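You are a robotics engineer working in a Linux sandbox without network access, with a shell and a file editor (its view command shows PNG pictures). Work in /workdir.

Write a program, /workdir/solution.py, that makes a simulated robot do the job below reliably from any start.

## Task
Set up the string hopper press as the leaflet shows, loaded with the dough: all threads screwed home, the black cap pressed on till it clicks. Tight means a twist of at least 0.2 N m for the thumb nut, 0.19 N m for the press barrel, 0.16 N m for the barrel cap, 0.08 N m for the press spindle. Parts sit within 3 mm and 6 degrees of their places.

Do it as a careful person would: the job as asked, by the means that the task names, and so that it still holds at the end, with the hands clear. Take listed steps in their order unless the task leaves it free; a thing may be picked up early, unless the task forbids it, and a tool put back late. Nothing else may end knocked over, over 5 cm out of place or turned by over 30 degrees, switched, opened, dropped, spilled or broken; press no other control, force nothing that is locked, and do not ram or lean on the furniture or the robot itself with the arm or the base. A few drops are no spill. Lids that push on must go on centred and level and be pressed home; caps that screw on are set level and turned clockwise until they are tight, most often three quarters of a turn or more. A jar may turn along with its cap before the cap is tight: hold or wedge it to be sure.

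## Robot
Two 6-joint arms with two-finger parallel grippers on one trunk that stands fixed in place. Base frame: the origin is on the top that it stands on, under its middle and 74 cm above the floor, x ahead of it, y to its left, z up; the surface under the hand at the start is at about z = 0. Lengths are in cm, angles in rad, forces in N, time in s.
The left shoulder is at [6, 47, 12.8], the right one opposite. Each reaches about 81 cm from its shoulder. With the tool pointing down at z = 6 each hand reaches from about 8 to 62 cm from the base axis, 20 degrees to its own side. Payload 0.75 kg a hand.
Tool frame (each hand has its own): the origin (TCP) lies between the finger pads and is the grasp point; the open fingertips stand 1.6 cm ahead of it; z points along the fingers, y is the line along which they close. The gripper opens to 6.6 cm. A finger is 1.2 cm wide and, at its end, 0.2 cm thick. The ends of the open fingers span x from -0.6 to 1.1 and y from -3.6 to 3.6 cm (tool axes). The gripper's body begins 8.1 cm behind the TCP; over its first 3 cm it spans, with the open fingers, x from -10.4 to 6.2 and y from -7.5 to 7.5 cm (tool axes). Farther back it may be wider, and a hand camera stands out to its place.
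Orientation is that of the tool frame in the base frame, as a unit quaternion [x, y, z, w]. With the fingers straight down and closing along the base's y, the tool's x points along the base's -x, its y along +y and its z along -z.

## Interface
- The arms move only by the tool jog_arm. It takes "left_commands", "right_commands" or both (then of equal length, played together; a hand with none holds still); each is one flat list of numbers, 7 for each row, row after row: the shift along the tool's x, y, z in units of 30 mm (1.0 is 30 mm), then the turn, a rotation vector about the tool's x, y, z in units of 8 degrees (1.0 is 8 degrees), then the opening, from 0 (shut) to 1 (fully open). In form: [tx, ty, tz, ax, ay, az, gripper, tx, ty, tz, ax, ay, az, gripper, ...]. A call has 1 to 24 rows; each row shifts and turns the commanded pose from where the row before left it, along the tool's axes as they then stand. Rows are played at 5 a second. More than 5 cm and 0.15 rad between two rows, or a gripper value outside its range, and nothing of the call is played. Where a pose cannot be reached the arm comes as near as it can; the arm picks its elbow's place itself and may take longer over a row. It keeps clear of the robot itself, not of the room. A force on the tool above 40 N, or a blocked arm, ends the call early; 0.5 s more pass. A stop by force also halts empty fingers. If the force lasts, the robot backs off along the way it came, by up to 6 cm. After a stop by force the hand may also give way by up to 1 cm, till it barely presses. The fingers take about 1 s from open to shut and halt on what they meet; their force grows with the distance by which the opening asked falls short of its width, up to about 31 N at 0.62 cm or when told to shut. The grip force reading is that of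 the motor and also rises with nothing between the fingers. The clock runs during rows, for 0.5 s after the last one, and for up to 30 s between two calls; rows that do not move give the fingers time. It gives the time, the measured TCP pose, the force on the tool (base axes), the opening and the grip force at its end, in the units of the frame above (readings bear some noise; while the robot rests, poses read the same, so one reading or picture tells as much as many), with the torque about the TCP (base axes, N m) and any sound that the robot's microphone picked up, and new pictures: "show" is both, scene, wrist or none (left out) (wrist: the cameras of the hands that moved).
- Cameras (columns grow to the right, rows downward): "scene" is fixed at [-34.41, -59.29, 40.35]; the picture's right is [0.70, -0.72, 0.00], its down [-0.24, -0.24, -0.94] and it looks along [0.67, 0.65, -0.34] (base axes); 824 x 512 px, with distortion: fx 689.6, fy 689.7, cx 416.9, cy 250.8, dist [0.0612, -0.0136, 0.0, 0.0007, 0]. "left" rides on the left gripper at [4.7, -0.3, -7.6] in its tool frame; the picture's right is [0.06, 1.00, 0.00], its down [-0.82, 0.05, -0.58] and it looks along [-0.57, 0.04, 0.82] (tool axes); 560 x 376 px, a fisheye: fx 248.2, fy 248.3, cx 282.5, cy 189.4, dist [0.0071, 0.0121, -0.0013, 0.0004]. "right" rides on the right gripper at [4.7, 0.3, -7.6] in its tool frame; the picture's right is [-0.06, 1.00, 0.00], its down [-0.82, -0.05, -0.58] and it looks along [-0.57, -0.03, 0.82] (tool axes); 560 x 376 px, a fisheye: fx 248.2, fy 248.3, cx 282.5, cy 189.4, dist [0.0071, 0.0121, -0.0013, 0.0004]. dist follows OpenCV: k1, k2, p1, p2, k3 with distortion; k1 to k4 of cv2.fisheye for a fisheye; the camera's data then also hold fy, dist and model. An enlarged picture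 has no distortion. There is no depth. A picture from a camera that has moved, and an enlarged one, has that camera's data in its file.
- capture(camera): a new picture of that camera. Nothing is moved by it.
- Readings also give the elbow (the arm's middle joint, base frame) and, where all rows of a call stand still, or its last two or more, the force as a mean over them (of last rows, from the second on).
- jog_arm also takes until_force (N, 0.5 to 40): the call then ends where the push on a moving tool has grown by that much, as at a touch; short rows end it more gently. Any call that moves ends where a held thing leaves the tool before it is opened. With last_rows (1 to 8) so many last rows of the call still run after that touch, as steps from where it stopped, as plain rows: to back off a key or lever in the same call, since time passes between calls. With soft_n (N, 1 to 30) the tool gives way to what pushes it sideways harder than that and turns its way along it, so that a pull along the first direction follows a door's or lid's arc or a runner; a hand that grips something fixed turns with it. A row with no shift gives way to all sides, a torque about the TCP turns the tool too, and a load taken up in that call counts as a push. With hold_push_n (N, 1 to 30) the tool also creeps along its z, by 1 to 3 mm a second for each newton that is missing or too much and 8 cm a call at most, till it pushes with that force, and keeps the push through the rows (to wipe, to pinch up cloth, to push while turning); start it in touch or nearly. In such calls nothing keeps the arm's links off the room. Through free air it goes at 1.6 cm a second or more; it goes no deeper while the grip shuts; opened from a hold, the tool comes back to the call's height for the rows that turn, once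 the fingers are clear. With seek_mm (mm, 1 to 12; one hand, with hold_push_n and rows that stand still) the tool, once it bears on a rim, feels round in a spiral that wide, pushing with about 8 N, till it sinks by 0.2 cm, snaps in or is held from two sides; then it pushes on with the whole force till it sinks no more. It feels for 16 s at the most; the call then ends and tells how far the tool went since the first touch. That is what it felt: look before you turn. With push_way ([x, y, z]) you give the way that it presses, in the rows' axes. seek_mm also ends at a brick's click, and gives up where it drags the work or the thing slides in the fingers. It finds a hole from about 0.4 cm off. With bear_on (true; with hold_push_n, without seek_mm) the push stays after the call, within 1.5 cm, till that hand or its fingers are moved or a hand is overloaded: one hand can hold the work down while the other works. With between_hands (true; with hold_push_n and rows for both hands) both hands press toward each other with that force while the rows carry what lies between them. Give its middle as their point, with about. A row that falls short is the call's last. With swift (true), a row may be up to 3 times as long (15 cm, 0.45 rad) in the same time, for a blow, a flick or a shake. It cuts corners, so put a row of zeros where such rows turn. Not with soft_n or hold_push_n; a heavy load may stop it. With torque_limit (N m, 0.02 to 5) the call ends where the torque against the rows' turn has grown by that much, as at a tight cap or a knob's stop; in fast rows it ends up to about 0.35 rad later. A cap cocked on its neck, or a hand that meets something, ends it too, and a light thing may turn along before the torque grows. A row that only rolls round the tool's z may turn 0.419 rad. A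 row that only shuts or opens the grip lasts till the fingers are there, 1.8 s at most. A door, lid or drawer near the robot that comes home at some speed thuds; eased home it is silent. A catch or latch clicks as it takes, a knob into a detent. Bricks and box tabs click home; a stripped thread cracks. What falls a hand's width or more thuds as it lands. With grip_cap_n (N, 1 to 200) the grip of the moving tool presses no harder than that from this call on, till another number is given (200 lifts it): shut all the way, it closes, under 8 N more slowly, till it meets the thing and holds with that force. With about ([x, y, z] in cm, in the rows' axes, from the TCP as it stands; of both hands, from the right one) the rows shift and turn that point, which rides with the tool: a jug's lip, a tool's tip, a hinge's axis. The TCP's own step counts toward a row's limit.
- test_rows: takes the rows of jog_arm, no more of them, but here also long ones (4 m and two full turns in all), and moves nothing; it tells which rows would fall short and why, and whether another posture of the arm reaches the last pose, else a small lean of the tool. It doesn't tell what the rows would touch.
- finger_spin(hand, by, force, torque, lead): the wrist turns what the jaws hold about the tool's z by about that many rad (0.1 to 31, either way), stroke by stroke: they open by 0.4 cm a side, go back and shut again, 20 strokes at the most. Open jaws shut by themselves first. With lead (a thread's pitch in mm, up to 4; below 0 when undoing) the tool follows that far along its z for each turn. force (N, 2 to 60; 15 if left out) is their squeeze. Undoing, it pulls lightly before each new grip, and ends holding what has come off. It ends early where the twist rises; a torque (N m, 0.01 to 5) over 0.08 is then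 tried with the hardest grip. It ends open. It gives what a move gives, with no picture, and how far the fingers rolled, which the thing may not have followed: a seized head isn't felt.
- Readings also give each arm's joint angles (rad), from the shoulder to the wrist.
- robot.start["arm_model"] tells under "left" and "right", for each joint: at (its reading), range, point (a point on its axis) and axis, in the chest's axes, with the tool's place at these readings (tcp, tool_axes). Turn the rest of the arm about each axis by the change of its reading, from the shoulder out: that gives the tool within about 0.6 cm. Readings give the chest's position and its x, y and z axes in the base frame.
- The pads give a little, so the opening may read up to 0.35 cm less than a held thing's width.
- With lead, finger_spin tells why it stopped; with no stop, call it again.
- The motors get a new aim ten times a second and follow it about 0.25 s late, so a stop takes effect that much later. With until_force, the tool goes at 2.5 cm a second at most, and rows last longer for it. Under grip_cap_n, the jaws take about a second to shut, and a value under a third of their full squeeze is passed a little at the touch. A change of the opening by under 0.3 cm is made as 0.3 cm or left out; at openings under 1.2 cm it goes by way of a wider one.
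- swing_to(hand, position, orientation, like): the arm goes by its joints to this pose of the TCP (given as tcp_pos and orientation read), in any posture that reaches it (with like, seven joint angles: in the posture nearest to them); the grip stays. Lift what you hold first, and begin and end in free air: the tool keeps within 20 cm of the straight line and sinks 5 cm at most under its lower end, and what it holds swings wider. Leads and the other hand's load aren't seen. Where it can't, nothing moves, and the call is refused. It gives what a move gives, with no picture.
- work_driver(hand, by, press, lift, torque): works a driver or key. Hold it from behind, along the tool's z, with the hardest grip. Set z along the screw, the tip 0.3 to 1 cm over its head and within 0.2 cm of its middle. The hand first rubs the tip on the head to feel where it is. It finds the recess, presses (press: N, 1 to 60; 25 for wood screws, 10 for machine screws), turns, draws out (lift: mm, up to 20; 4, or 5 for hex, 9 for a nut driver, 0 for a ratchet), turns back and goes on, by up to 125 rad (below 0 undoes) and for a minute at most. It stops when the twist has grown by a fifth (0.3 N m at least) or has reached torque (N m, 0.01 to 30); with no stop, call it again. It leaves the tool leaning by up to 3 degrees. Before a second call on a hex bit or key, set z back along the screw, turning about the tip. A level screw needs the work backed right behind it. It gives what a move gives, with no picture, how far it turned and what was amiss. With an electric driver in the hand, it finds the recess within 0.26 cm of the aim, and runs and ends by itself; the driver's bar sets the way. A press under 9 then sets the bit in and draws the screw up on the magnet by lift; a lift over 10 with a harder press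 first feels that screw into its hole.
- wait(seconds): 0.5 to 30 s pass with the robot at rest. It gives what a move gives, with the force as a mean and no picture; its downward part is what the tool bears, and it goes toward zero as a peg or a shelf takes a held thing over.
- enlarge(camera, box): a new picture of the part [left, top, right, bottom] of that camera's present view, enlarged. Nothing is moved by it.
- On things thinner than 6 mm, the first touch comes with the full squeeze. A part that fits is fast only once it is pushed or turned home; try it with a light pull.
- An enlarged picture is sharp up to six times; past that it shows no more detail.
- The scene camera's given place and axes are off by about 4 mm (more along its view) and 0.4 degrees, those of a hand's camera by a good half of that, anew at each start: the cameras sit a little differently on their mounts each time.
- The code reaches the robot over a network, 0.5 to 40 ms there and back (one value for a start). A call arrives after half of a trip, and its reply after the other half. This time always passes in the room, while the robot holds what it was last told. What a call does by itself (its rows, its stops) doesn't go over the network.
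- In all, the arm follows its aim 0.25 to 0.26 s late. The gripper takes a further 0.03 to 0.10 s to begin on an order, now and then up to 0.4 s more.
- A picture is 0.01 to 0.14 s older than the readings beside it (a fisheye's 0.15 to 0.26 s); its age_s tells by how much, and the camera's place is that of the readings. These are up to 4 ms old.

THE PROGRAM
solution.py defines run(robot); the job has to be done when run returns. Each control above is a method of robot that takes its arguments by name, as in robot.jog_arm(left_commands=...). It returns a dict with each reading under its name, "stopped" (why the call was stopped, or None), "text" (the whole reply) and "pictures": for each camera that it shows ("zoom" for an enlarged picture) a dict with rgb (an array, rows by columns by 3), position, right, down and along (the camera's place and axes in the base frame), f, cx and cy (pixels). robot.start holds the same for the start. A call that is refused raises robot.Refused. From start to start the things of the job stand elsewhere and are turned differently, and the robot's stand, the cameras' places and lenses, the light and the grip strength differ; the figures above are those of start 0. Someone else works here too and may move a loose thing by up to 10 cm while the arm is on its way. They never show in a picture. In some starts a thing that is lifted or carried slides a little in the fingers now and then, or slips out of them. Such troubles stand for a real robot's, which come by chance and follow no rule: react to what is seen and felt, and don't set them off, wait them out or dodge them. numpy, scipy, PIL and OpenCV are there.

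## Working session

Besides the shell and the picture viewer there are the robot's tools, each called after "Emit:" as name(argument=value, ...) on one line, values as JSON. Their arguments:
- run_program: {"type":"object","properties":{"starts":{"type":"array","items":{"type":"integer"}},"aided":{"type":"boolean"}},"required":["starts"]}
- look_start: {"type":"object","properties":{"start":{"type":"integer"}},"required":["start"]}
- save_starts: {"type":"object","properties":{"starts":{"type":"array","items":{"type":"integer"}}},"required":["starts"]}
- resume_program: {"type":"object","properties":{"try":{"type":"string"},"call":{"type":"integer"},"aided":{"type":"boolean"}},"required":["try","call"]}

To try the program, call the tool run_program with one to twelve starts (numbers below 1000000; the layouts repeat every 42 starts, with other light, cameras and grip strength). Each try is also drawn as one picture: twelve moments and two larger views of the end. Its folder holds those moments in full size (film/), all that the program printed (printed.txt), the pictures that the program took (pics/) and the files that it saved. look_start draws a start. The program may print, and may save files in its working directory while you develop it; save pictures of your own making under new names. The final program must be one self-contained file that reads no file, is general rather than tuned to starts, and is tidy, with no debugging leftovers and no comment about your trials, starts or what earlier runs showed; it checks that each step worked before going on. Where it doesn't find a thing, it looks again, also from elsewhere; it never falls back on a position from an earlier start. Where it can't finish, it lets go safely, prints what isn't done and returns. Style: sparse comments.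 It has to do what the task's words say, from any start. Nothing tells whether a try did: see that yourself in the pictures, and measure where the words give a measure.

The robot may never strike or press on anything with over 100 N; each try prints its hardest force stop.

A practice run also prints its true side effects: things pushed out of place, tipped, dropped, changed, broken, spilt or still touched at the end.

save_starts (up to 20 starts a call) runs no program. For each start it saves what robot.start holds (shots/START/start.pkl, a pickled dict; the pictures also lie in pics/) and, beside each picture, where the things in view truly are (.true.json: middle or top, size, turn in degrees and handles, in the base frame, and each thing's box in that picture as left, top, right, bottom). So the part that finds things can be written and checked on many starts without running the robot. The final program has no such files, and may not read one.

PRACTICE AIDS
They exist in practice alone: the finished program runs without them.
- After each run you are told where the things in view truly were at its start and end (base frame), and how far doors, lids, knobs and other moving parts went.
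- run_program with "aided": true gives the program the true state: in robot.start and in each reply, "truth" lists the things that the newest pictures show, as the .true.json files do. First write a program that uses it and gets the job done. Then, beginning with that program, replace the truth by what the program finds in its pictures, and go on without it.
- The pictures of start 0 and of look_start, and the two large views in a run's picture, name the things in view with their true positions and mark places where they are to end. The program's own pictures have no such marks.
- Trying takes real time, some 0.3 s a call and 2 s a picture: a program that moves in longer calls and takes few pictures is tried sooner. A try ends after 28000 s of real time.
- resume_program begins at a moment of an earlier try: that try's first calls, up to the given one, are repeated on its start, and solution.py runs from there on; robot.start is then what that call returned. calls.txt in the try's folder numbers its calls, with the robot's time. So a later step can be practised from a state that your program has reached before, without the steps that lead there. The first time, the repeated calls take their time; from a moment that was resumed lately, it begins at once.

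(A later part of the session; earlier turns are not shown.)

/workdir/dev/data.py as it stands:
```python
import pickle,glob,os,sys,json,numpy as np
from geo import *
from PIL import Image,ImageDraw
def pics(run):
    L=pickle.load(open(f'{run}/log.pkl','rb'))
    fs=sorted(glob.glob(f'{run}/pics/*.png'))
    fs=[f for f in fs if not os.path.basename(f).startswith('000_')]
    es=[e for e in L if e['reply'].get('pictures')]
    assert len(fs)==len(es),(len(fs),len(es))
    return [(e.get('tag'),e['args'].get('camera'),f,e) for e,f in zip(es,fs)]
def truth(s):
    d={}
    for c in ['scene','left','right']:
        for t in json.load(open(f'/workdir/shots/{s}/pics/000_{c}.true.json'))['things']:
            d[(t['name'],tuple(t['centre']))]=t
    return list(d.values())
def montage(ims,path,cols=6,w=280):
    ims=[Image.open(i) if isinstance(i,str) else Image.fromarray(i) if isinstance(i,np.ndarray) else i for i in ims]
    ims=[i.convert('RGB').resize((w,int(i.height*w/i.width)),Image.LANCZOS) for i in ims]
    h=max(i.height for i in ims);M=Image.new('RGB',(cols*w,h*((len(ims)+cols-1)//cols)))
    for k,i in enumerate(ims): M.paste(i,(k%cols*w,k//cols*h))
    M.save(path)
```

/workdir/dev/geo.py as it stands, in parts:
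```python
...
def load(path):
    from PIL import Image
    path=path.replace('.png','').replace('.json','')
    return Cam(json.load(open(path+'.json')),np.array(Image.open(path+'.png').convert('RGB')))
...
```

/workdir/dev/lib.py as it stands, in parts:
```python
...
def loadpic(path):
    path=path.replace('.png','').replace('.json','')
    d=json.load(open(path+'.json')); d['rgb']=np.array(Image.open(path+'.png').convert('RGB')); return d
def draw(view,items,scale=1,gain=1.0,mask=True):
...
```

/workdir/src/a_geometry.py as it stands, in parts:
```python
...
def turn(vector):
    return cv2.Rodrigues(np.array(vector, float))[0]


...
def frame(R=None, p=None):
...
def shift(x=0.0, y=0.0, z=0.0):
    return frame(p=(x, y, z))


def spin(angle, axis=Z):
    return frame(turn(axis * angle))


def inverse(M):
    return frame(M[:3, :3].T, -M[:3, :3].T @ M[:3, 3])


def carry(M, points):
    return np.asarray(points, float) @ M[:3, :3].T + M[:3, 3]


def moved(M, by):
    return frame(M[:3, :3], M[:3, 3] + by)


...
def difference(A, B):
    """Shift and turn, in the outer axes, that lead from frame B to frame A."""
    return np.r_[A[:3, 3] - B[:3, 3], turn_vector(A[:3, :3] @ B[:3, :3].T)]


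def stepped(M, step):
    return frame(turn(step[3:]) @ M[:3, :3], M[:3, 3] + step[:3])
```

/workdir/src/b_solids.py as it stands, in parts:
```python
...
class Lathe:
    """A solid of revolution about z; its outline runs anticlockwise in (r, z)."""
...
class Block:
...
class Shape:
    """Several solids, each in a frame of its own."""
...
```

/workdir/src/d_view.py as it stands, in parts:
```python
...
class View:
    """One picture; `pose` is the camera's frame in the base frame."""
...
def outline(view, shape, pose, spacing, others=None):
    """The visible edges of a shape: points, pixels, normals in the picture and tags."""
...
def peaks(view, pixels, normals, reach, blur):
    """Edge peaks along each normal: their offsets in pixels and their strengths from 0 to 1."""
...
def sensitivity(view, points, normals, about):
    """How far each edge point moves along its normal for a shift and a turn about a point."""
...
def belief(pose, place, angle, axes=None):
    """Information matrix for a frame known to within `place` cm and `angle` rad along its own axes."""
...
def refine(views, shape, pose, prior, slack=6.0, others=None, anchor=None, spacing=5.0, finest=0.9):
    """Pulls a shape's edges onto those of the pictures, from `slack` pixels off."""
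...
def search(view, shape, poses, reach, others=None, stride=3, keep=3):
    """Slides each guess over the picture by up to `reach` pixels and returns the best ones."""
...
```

```bash
cd /workdir; cat > src/c_parts.py <<'EOF'


# ---------------------------------------------------------------- the kit (cm)

PLATE = 2.2
AXIS = shift(0, 2.9, 0)
POSTS = [shift(side * 7.3, 2.9, 0) for side in (-1, 1)]
NESTS = {name: shift(x, -5.6, PLATE) for name, x in (("star disc", -6.8), ("ribbon disc", 0), ("noodle disc", 6.8))}


def ring(inner):
    return Lathe([(inner, 0), (inner + 0.35, 0), (inner + 0.35, 0.3), (inner + 0.2, 0.3), (inner, 0.1)])


POST = Lathe([(0, PLATE), (1.3, PLATE), (1.3, PLATE + 0.2), (0.8, PLATE + 0.45), (0.8, 7.1), (0.38, 7.1), (0.38, 8.8), (0.25, 9.0), (0, 9.0)])
FITTINGS = [(ring(2.25), M) for M in NESTS.values()] + [(ring(3.5), AXIS @ shift(z=PLATE))] + [(POST, M) for M in POSTS]
BASE = Shape(*FITTINGS, Block((-10.4, -9.3, 0), (10.4, 9.3, PLATE - 0.01), drawn=False))
BASE_WITH_PLATE = Shape(*FITTINGS, Block((-10.4, -9.3, 0), (10.4, 9.3, PLATE - 0.01)))
EOF
cat >> dev/lib.py <<'EOF'
def darkmask(v):
    d=(cv2.GaussianBlur(v.rgb,(0,0),1.5).astype(int)); m=((d.max(2)<75)&(d[...,0]-d[...,2]<14)).astype(np.uint8)
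    m=cv2.morphologyEx(m,cv2.MORPH_OPEN,np.ones((5,5),np.uint8))
    n,l,st,_=cv2.connectedComponentsWithStats(m)
    m=np.isin(l,[i for i in range(1,n) if st[i,4]>1500]).astype(np.uint8)
    v.free=1-cv2.dilate(m,np.ones((7,7),np.uint8))
def truepose(t):
    return frame(turn(Z*t['yaw']*DEG),[t['centre'][0],t['centre'][1],t['foot_top_z'][0]])
EOF
cat > /tmp/t.py <<'EOF'
import sys; sys.path.insert(0,'dev')
from lib import *
ims=[];out=[]
for s in (0,8,19):
    P=pics(f'runs/009_start{s}'); B=truepose([t for t in truth(s) if t['name']=='press base'][0])
    for tag,h,f,e in P:
        if tag!='base': continue
        v=View(loadpic(f)); darkmask(v); t0=time.time()
        c=search(v,BASE_WITH_PLATE,[moved(B@spin(a*DEG),Z*dz) for a in(-6,-3,0,3,6) for dz in(-1,0,1)],50,stride=4,keep=3)
        fs=[refine([v],BASE_WITH_PLATE,k.pose,belief(k.pose,3,.1),8,finest=2) for k in c]
        b=max(fs,key=lambda f:f.score); b=refine([v],BASE,b.pose,belief(b.pose,3,.1),2.5)
        true=B@inverse(b.pose)@v.pose; d=difference(true,v.pose)
        print(s,h,np.round(e['last'][h+'_tcp_pos'],0),np.array(e['last'][h+'_joint angles'])[[0,1,3,4,5,6]].round(2),'%.2f %d'%(b.score,b.count),d[:3].round(2),(d[3:]/DEG).round(1),'%.2fs'%(time.time()-t0))
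        out.append(dict(s=s,h=h,f=f,fit=b.pose,B=B,last=e['last'],cam=v.pose,score=b.score,cmd=e['cmd'][h]))
        if s==8: ims.append(draw(v,[(BASE,b.pose)]))
pickle.dump(out,open('/tmp/pnp.pkl','wb'))
montage(ims[:12],'/tmp/a.png',cols=4,w=460)
EOF
python /tmp/t.py
```

```text
0 left [27.  7. 13.] [1.09 0.34 1.42 0.   1.4  0.31] 0.44 678 [ 1.51  0.08 -0.07] [-3.2  2.2 -0.4] 0.27s
0 left [27.  7. 13.] [ 1.09  0.34  1.42 -0.    1.4   1.08] 0.49 577 [ 1.67 -0.47  0.11] [-2.2  3.4 -3.5] 0.25s
0 left [27.  7. 13.] [ 1.09  0.34  1.41 -0.    1.4  -0.64] 0.41 733 [ 0.6  -0.52 -0.61] [-3.6  1.  -0.2] 0.27s
0 left [27.  7. 13.] [ 1.09  0.35  1.41 -0.    1.4  -1.52] 0.38 728 [-0.04 -1.   -0.43] [-1.8 -0.  -0.9] 0.25s
0 left [27.  7. 13.] [1.09 0.35 1.41 0.   1.4  2.14] 0.40 628 [-0.28 -0.75 -0.15] [-1.1 -1.8 -1.6] 0.25s
0 left [22. 11. 19.] [1.15 0.16 1.51 0.   1.5  0.38] 0.54 475 [ 0.76 -1.12  0.05] [-1.6  0.7 -1. ] 0.22s
0 left [22. 11. 12.] [ 1.23  0.02  1.97 -0.19  0.89  0.54] 0.49 557 [ 0.66 -0.97  1.01] [-1.   1.9 -1.9] 0.26s
0 left [20. 13. 13.] [1.14 0.24 1.63 0.09 1.53 0.34] 0.56 489 [ 0.48 -0.45 -0.51] [-3.3 -0.3 -2.2] 0.24s
0 left [28.  4. 12.] [ 1.16  0.24  1.69 -0.21  0.85  0.49] 0.46 594 [ 1.24 -1.09  0.31] [ 0.2  3.4 -3.2] 0.25s
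0 left [20. 12. 22.] [ 1.19  0.1   1.47 -0.    1.62  0.5 ] 0.54 381 [ 1.3  -1.18 -0.03] [-1.9  1.1 -2.2] 0.22s
0 left [18.  7. 12.] [ 1.28  0.25  1.61 -0.    1.29  1.28] 0.46 482 [0.82 0.11 1.23] [-3.9  2.1 -3.5] 0.24s
0 right [22.  2. 12.] [ 1.33  0.4   1.41 -0.2   1.07  0.62] 0.43 532 [ 2.4  -1.29  1.57] [-0.9  4.7 -2.3] 0.25s
0 right [20.  1. 12.] [1.25 0.73 0.83 0.11 1.83 0.48] 0.45 540 [ 1.98 -0.41  1.63] [-0.8  3.4 -0.7] 0.24s
0 right [28. 10. 10.] [ 1.27  0.73  0.94 -0.21  1.15  0.53] 0.43 768 [ 1.44 -0.86  0.9 ] [ 0.9  5.8 -2. ] 0.28s
0 right [18.  7. 11.] [ 1.35  0.78  0.75 -0.    1.62  1.34] 0.46 533 [ 2.17 -0.53  1.94] [ 1.3  3.7 -0.4] 0.23s
8 left [31.  6. 13.] [1.02 0.43 1.28 0.   1.44 0.25] 0.47 614 [0.87 0.72 1.22] [-0.1  1.9 -1.1] 0.24s
8 left [31.  6. 13.] [1.03 0.44 1.27 0.   1.45 1.02] 0.52 536 [2.22 0.9  1.23] [-1.6  6.1 -2. ] 0.24s
8 left [31.  6. 13.] [ 1.03  0.44  1.26 -0.    1.45 -0.72] 0.45 659 [1.61 0.84 0.43] [-1.5  3.9 -0.3] 0.25s
8 left [31.  6. 13.] [ 1.03  0.44  1.26  0.    1.45 -1.59] 0.44 689 [0.92 0.56 0.38] [-0.8  2.1 -0.6] 0.27s
8 left [31.  6. 13.] [1.03 0.44 1.26 0.   1.45 2.07] 0.42 627 [ 1.26 -0.48  0.9 ] [ 1.7  3.2 -1.4] 0.26s
8 left [26. 10. 18.] [1.08 0.24 1.4  0.   1.54 0.3 ] 0.58 438 [1.65 0.22 1.43] [ 0.6  3.8 -1.7] 0.23s
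8 left [26. 10. 12.] [ 1.13  0.08  1.88 -0.15  0.89  0.43] 0.55 505 [1.35 0.38 1.7 ] [ 1.6  4.2 -1.2] 0.24s
8 left [24. 12. 13.] [1.07 0.32 1.51 0.07 1.57 0.28] 0.58 494 [1.59 0.39 1.51] [ 0.   3.8 -1.8] 0.23s
8 left [32.  3. 11.] [ 1.09  0.32  1.58 -0.16  0.87  0.38] 0.47 714 [1.16 1.04 0.68] [-0.4  3.9 -1. ] 0.29s
8 left [24. 11. 22.] [ 1.11  0.18  1.37 -0.    1.64  0.41] 0.59 376 [1.29 0.37 1.17] [ 0.2  2.4 -2.3] 0.22s
8 left [22.  6. 12.] [1.2  0.31 1.51 0.   1.33 1.2 ] 0.51 458 [1.73 0.4  2.48] [ 0.1  5.4 -1.9] 0.24s
8 right [26.  2. 12.] [ 1.24  0.41  1.39 -0.18  1.06  0.53] 0.48 509 [ 1.52 -0.23  1.12] [ 0.4  2.3 -2.1] 0.26s
8 right [24. -0. 12.] [1.18 0.77 0.76 0.1  1.86 0.41] 0.49 522 [1.38 1.05 0.87] [-1.9  1.3 -1.8] 0.23s
8 right [32.  9. 10.] [ 1.19  0.75  0.9  -0.18  1.15  0.45] 0.50 681 [1.8  1.2  0.82] [-2.   4.7 -1. ] 0.28s
19 left [28. -2. 13.] [1.15 0.71 0.81 0.   1.64 0.37] 0.43 668 [ 0.6  -2.33  0.16] [3.3 2.8 0.6] 0.26s
19 left [28. -2. 13.] [1.16 0.72 0.8  0.   1.64 1.15] 0.43 679 [ 0.04 -0.22 -0.01] [-1.8  1.  -1. ] 0.26s
19 left [28. -2. 13.] [ 1.16  0.72  0.8   0.    1.65 -0.58] 0.43 720 [ 0.06 -0.76  0.03] [-1.6  2.1  0. ] 0.27s
19 left [28. -2. 13.] [ 1.16  0.72  0.8   0.    1.65 -1.46] 0.45 686 [-0.31 -0.47 -0.27] [-2.1  1.9  0.7] 0.26s
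19 left [28. -2. 13.] [1.16 0.72 0.81 0.   1.64 2.2 ] 0.41 641 [-0.54 -0.46 -0.62] [-0.1 -0.2 -0.7] 0.25s
19 left [23.  1. 18.] [1.22 0.49 1.03 0.   1.66 0.44] 0.48 417 [ 0.72 -2.03  0.49] [1.1 3.3 1.2] 0.22s
19 left [23.  2. 11.] [ 1.28  0.3   1.59 -0.19  1.    0.58] 0.47 539 [ 0.24 -1.53  0.66] [1.1 2.9 1.9] 0.23s
19 left [21.  4. 12.] [1.2  0.55 1.15 0.1  1.7  0.42] 0.48 494 [ 0.18 -1.75  0.4 ] [0.9 2.3 1.7] 0.23s
19 left [29. -5. 11.] [ 1.22  0.55  1.24 -0.2   1.02  0.51] 0.48 615 [ 0.34 -0.91 -0.08] [ 1.   1.9 -1.2] 0.25s
19 left [21.  2. 22.] [ 1.25  0.45  0.98 -0.    1.76  0.55] 0.50 394 [-0.34 -0.97 -0.66] [-1.1  0.4 -0.2] 0.21s
19 left [19. -2. 12.] [1.31 0.57 1.11 0.   1.48 1.31] 0.49 503 [ 0.04 -0.06 -0.01] [-2.   0.8 -0.6] 0.23s
19 right [28. -3. 13.] [1.12 0.51 1.15 0.   1.5  0.34] 0.46 580 [ 0.73 -1.95  1.13] [ 3.   5.8 -1.9] 0.24s
19 right [28. -3. 13.] [1.12 0.51 1.15 0.   1.5  1.11] 0.44 632 [ 0.6  -1.52  1.17] [3.2 5.3 0.3] 0.24s
19 right [28. -3. 13.] [ 1.12  0.51  1.15  0.    1.5  -0.62] 0.47 593 [ 0.68 -1.49  0.71] [ 1.8  7.1 -2.3] 0.24s
19 right [28. -3. 13.] [ 1.12  0.51  1.15  0.    1.5  -1.5 ] 0.48 680 [ 0.56 -1.92  0.28] [ 2.2  6.2 -3. ] 0.24s
19 right [28. -3. 13.] [1.12 0.52 1.15 0.   1.5  2.16] 0.50 593 [ 1.16 -3.61  1.33] [ 8.3  6.4 -0.5] 0.23s
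19 right [23. -6. 18.] [1.18 0.32 1.29 0.   1.57 0.4 ] 0.47 475 [ 0.28 -1.11  0.95] [ 2.2  5.7 -2.2] 0.21s
19 right [23. -6. 11.] [ 1.25  0.16  1.79 -0.19  0.93  0.55] 0.47 552 [ 0.24 -0.88  0.82] [-0.1  4.9 -3.5] 0.25s
19 right [21. -8. 12.] [1.16 0.39 1.41 0.09 1.6  0.37] 0.51 534 [ 0.37 -1.28  0.72] [ 3.6  4.7 -2.3] 0.24s
19 right [29.  1. 11.] [ 1.19  0.39  1.48 -0.2   0.92  0.5 ] 0.46 723 [ 0.26 -1.75  0.52] [ 1.9  5.6 -3.2] 0.28s
19 right [21. -7. 22.] [ 1.22  0.26  1.25 -0.    1.67  0.52] 0.46 415 [-0.   -1.47  0.14] [ 3.4  3.9 -0.4] 0.23s
19 right [19. -2. 12.] [1.29 0.4  1.38 0.   1.37 1.28] 0.46 508 [ 0.77 -1.48  1.4 ] [ 2.   5.1 -0.4] 0.24s
```

View /tmp/a.png

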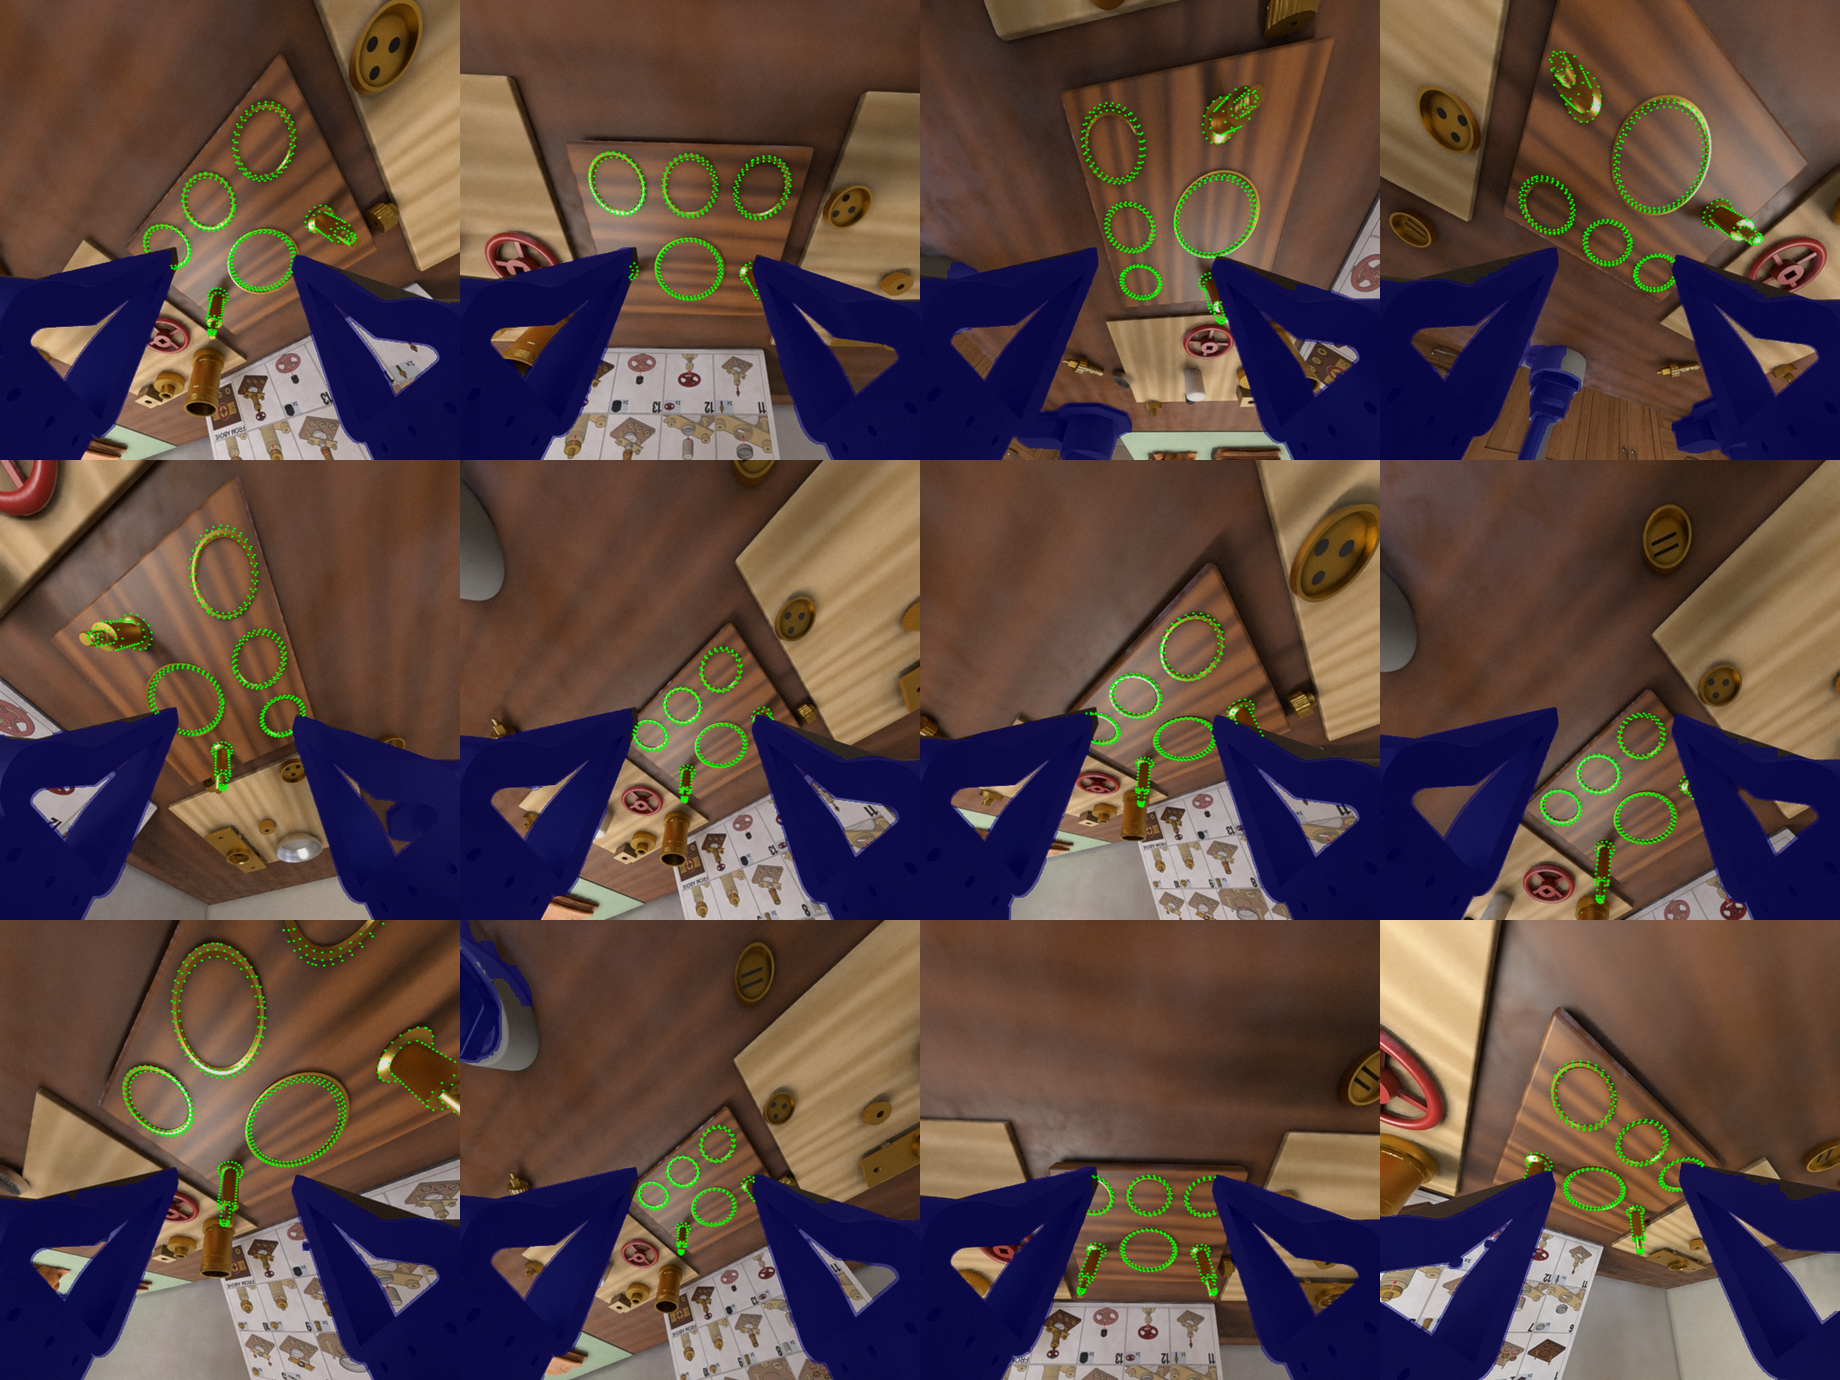

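```bash
cd /workdir; cat > dev/bundle.py <<'EOF'
from lib import *
def remap(shape,other,p,tag):
    """positions of shape-frame edge points under another parameter set"""
    out=p.copy();k=(tag//100).astype(int)
    for j in np.unique(k):
        m=k==j;(s,M),(s2,M2)=shape.pieces[j],other.pieces[j]
        q=carry(inverse(M),p[m])
        if isinstance(s,Lathe):
            t=tag[m]-100*j;i=np.floor(t+1e-9).astype(int);w=s2.v[i]+(t-i)[:,None]*s2.d[i]
            r=np.hypot(q[:,0],q[:,1])+1e-9;q=np.c_[q[:,:2]*(w[:,0]/r)[:,None],w[:,1]]
        elif isinstance(s,Block): q=s2.low+(q-s.low)/(s.high-s.low)*(s2.high-s2.low)
        else:
            i=norm(q[:,None]-s.corners,axis=2).argmin(1);q=q+s2.corners[i]-s.corners[i]
        out[m]=carry(M2,q)
    return out
def bundle(make,par,obs,sigmas=(5,4,3,3,2,2,2,1.5,1.5,1.2,1.2,1,1),posesig=(2,.1),quiet=False):
    """par: name->(value,sigma); obs: list of [view,pose]; sigmas in px"""
    names=list(par);x0=np.array([par[n][0] for n in names],float);sg=np.array([par[n][1] for n in names],float);x=x0.copy();n=len(x)
    mk=lambda x:make(**dict(zip(names,x)))
    for sigma in sigmas:
        sh=mk(x);pert=[mk(x+1e-3*np.eye(n)[j]) for j in range(n)];D=[]
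        for o in obs:
            v,pose=o[:2]
            pts,px,nr,tag=outline(v,sh,pose,4.0)
            if len(pts)<12: D.append(None);continue
            J=sensitivity(v,pts,nr,pose[:3,3]);loc=carry(inverse(pose),pts)
            Jp=np.stack([((remap(sh,s2,loc,tag)-remap(sh,sh,loc,tag))@pose[:3,:3].T*1e3*J[:,:3]).sum(1) for s2 in pert],1)
            D.append([J,Jp,*peaks(v,px,nr,2.5*sigma+2,1.0),np.zeros(6),belief(pose,*(o[2] if len(o)>2 else posesig))])
        dx=np.zeros(n)
        for it in range(5):
            H=np.diag(1/sg**2);g=-(x+dx-x0)/sg**2;K=[];sc=[]
            for d in D:
                if d is None: K.append(None);continue
                J,Jp,off,st,dp,pr=d
                miss=off-(J@dp+Jp@dx)[:,None];like=st*np.exp(-.5*(miss/sigma)**2);share=like/(like.sum(1,keepdims=True)+.25)
                w=share.sum(1)*.25/sigma**2;r=(share*miss).sum(1)*.25/sigma**2;sc.append(like.max(1).mean())
                A=np.linalg.inv((J.T*w)@J+pr);B=(J.T*w)@Jp;b=J.T@r-pr@dp
                H+=(Jp.T*w)@Jp-B.T@A@B;g+=Jp.T@r-B.T@A@b;K.append((A,B,b))
            s=np.linalg.solve(H,g);dx+=s
            for d,k in zip(D,K):
                if d is not None: d[4]+=k[0]@(k[2]-k[1]@s)
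        x+=dx
        for o,d in zip(obs,D):
            if d is not None: o[1]=stepped(o[1],d[4])
    sd=np.sqrt(np.diag(np.linalg.inv(H)))
    if not quiet: print('score %.3f'%np.mean(sc),' '.join('%s=%.3f(%d)'%(a,b,c*1000) for a,b,c in zip(names,x,sd)))
    return {a:(b,par[a][1]) for a,b in zip(names,x)},mk(x)
EOF
cat > /tmp/t.py <<'EOF'
import sys; sys.path.insert(0,'dev')
from bundle import *
out=pickle.load(open('/tmp/pnp.pkl','rb'))
def make(nx,ny,ay,px,ri,ro,rt,rh,rl,Ri,Ro,Rt,Rh,Rl,fr,fh,fc,pr,ph,sr,sh,tr,th,P=2.2):
    a=Lathe([(ri,0),(ro,0),(ro,rh),(rt,rh),(ri,rl)]);b=Lathe([(Ri,0),(Ro,0),(Ro,Rh),(Rt,Rh),(Ri,Rl)])
    p=Lathe([(0,0),(fr,0),(fr,fh),(pr,fc),(pr,ph),(sr,ph),(sr,sh),(tr,th),(0,th)])
    return Shape(*[(a,shift(k*nx,ny,P)) for k in(-1,0,1)],(b,shift(0,ay,P)),*[(p,shift(k*px,ay,P)) for k in(-1,1)])
par=dict(nx=(6.8,.3),ny=(-5.6,.3),ay=(2.9,1e-4),px=(7.3,1e-4),ri=(2.25,.1),ro=(2.6,.1),rt=(2.45,.1),rh=(.3,.1),rl=(.1,.05),Ri=(3.6,.2),Ro=(3.95,.2),Rt=(3.8,.2),Rh=(.3,.1),Rl=(.1,.05),
 fr=(1.3,.1),fh=(.2,.1),fc=(.45,.1),pr=(.8,.1),ph=(4.9,.3),sr=(.38,.1),sh=(6.6,.3),tr=(.25,.1),th=(6.8,.3))
obs=[]
for o in out:
    v=View(loadpic(o['f']));darkmask(v);obs.append([v,o['fit']])
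for k in range(3): par,sh=bundle(make,par,obs,sigmas=(7,6,5,4,3,2,2,1.5,1.2,1) if k==0 else (4,3,2,2,1.5,1.2,1,1,1))
for o,b in zip(out,obs): o['fit']=b[1]
pickle.dump(out,open('/tmp/pnp2.pkl','wb'))
montage([draw(obs[i][0],[(sh,obs[i][1])],2,mask=False)[:760] for i in (17,18,19,23)],'/tmp/a.png',cols=2,w=950)
EOF
time python /tmp/t.py
```

```text
score 0.678 nx=6.690(4) ny=-5.803(4) ay=2.900(0) px=7.300(0) ri=2.147(2) ro=2.500(2) rt=2.450(100) rh=0.057(9) rl=0.064(9) Ri=3.772(3) Ro=4.121(3) Rt=3.799(5) Rh=0.126(10) Rl=0.000(10) fr=1.318(3) fh=0.085(14) fc=0.555(20) pr=0.780(2) ph=4.812(15) sr=0.368(4) sh=6.727(74) tr=0.330(7) th=6.819(17)
score 0.703 nx=6.688(4) ny=-5.806(4) ay=2.900(0) px=7.300(0) ri=2.132(2) ro=2.498(2) rt=2.450(100) rh=0.152(9) rl=0.026(9) Ri=3.772(5) Ro=4.129(3) Rt=3.763(3) Rh=0.049(9) Rl=0.000(50) fr=1.319(3) fh=0.086(14) fc=0.568(20) pr=0.783(2) ph=4.813(15) sr=0.363(3) sh=6.786(21) tr=0.321(6) th=6.839(16)
score 0.666 nx=6.692(4) ny=-5.757(5) ay=2.900(0) px=7.300(0) ri=2.132(2) ro=2.499(2) rt=2.450(100) rh=0.146(9) rl=0.019(9) Ri=4.048(5) Ro=4.053(3) Rt=3.763(200) Rh=0.049(100) Rl=0.000(50) fr=1.290(3) fh=0.248(14) fc=0.716(19) pr=0.778(2) ph=4.938(15) sr=0.362(3) sh=6.891(21) tr=0.318(7) th=6.952(16)
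real	0m34.839s
user	0m34.031s
sys	0m0.378s
```

View /tmp/a.png

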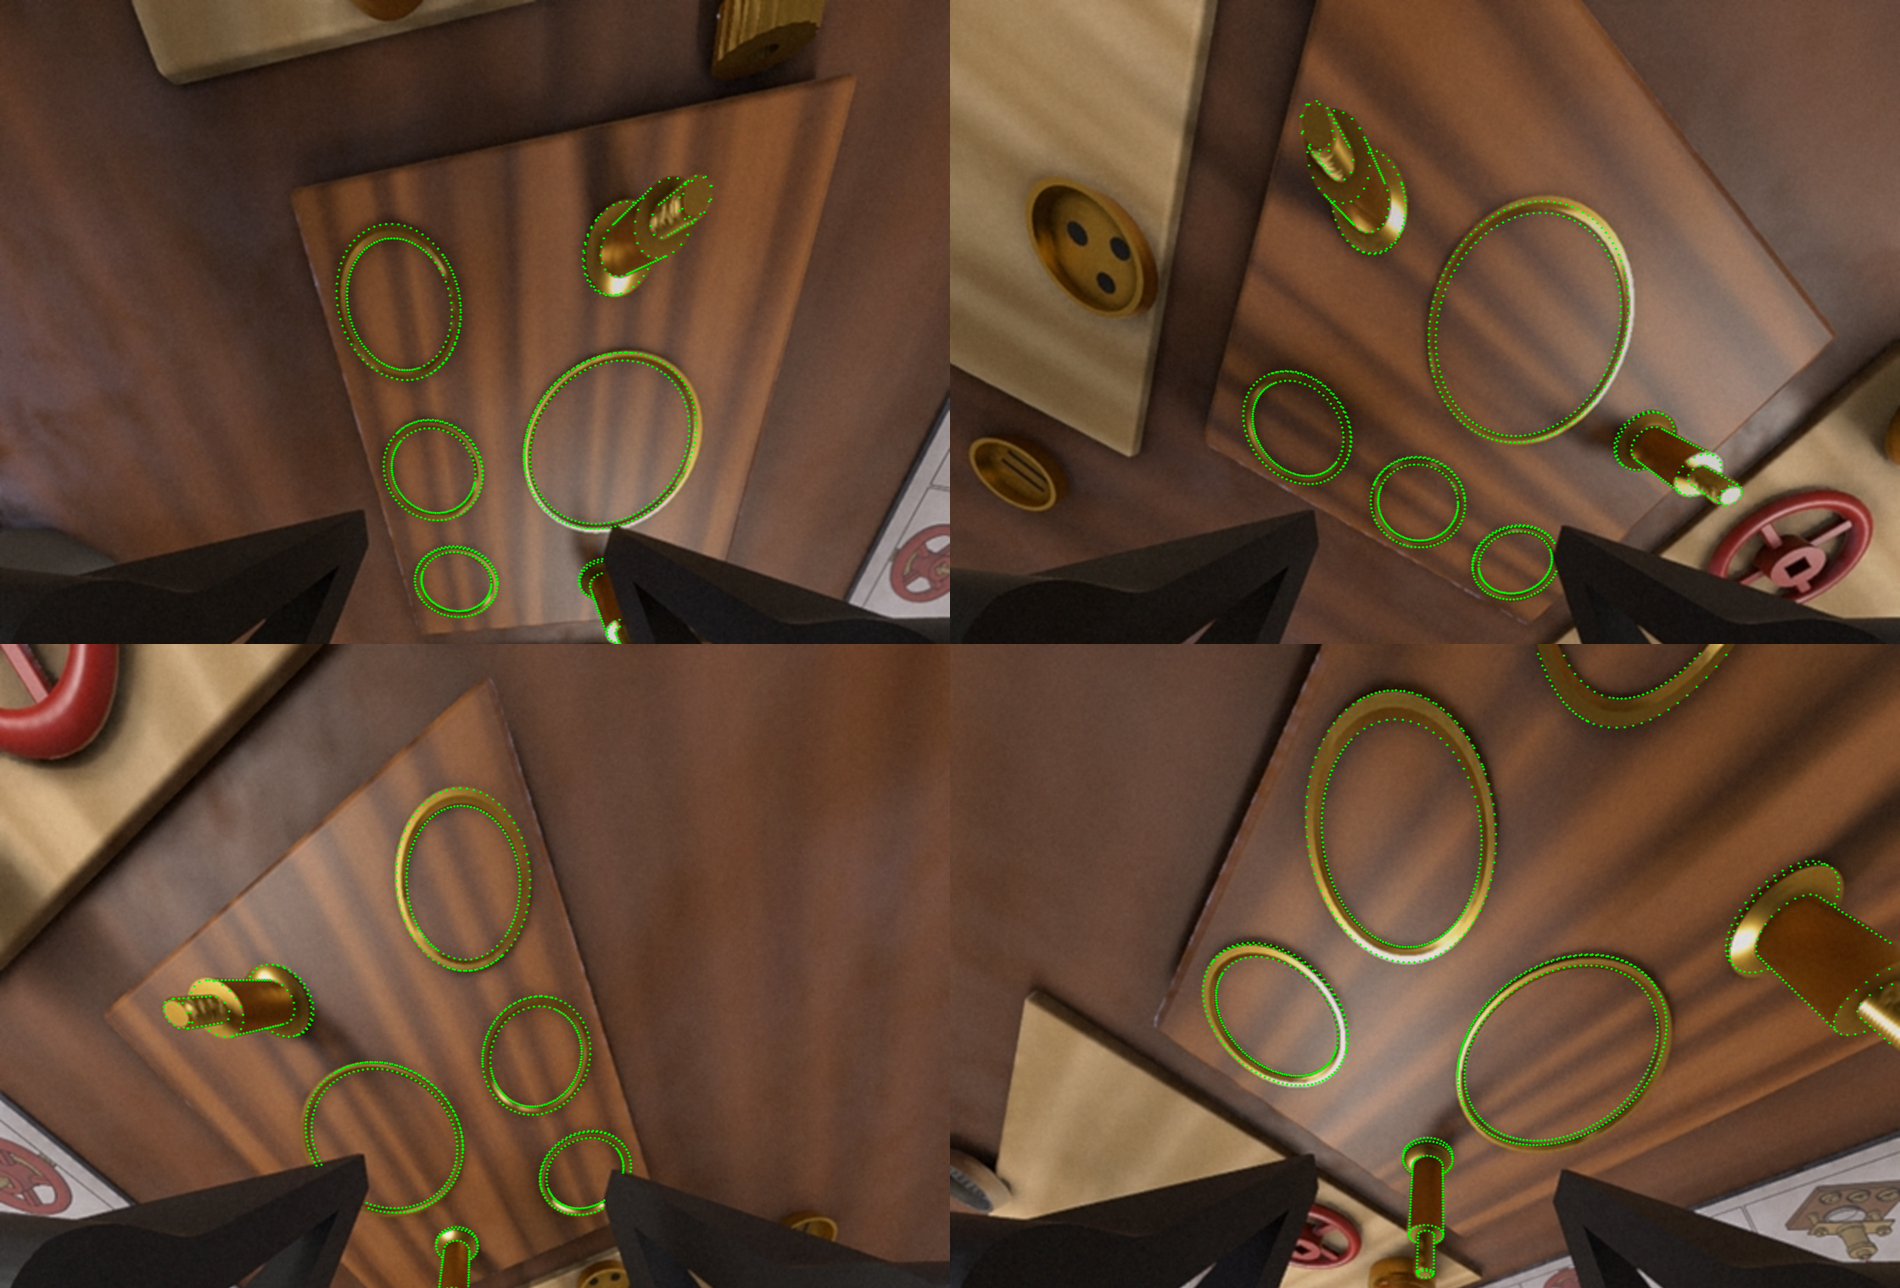

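```bash
cd /workdir; cat > /tmp/t.py <<'EOF'
import sys; sys.path.insert(0,'dev')
from bundle import *
out=pickle.load(open('/tmp/pnp2.pkl','rb'))
def make(nx,ny,ay,px,ri,w,rh,Ri,fr,fh,fc,pr,ph,sr,tr,th,rl,top,P=2.2):
    a=Lathe([(ri,0),(ri+w,0),(ri+w,rh),(ri+w-top,rh),(ri,rl)],faint=range(5));b=Lathe([(Ri,0),(Ri+w,0),(Ri+w,rh),(Ri+w-top,rh),(Ri,rl)],faint=range(5))
    p=Lathe([(0,0),(fr,0),(fr,fh),(pr,fc),(pr,ph),(sr,ph),(sr,th-.1),(tr,th),(0,th)],faint=(2,5,6))
    return Shape(*[(a,shift(k*nx,ny,P)) for k in(-1,0,1)],(b,shift(0,ay,P)),*[(p,shift(k*px,ay,P)) for k in(-1,1)])
par=dict(nx=(6.7,.3),ny=(-5.8,.3),ay=(2.9,1e-4),px=(7.3,1e-4),ri=(2.14,.1),w=(.35,.1),rh=(.3,.1),Ri=(3.77,.2),
 fr=(1.3,.1),fh=(.2,.1),fc=(.5,.1),pr=(.8,.1),ph=(4.85,.3),sr=(.38,.1),tr=(.3,.1),th=(6.85,.3),rl=(.1,.01),top=(.12,.01))
obs=[]
for o in out:
    v=View(loadpic(o['f']));darkmask(v);obs.append([v,o['fit']])
n=len(obs);sh=make(**{k:v[0] for k,v in par.items()})
for s in (5,8,16,17):
    B=truepose([t for t in truth(s) if t['name']=='press base'][0])
    for tag,h,f,e in pics(f'runs/008_start{s}'):
        if tag!='base':continue
        v=View(loadpic(f));darkmask(v)
        c=search(v,sh,[B],70,stride=4)
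        if not c: continue
        b=refine([v],sh,c[0].pose,belief(B,.5,.01),8)
        if b.score>.4: obs.append([v,b.pose,(.3,.005)])
print(len(obs)-n)
for k in range(2): par,sh=bundle(make,par,obs,sigmas=(4,3,2,2,1.5,1.2,1,1,1))
for o,b in zip(out,obs): o['fit']=b[1]
pickle.dump(out,open('/tmp/pnp3.pkl','wb'))
print([ (o[1][:3,3]).round(2).tolist() for o in obs[n:]])
montage([draw(obs[i][0],[(sh,obs[i][1])],1.5,mask=False) for i in (n+5,n+9)],'/tmp/a.png',cols=2,w=950)
EOF
time python /tmp/t.py
```

```text
20
score 0.723 nx=6.689(2) ny=-5.812(3) ay=2.900(0) px=7.300(0) ri=2.142(1) w=0.340(1) rh=0.269(2) Ri=3.768(1) fr=1.308(2) fh=0.306(5) fc=0.587(3) pr=0.796(1) ph=4.854(3) sr=0.361(2) tr=0.303(5) th=6.876(5) rl=0.050(3) top=0.051(4)
score 0.723 nx=6.689(2) ny=-5.813(3) ay=2.900(0) px=7.300(0) ri=2.143(1) w=0.338(1) rh=0.276(2) Ri=3.768(1) fr=1.308(2) fh=0.308(5) fc=0.588(3) pr=0.796(1) ph=4.854(3) sr=0.361(2) tr=0.303(5) th=6.877(5) rl=0.018(4) top=0.034(3)
[[38.37, -3.48, -0.37], [38.39, -3.42, -0.41], [38.38, -3.45, -0.4], [38.38, -3.46, -0.39], [38.39, -3.39, -0.42], [33.74, 6.61, -0.25], [33.73, 6.6, -0.23], [33.74, 6.64, -0.25], [33.74, 6.6, -0.24], [33.74, 6.66, -0.27], [39.21, 3.59, -0.37], [39.21, 3.59, -0.38], [39.21, 3.59, -0.38], [39.21, 3.58, -0.38], [39.23, 3.67, -0.42], [32.64, -3.53, -0.96], [32.63, -3.58, -0.94], [32.65, -3.52, -0.97], [32.64, -3.52, -0.97], [32.64, -3.48, -0.98]]
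real	0m30.445s
user	0m29.282s
sys	0m0.792s
```

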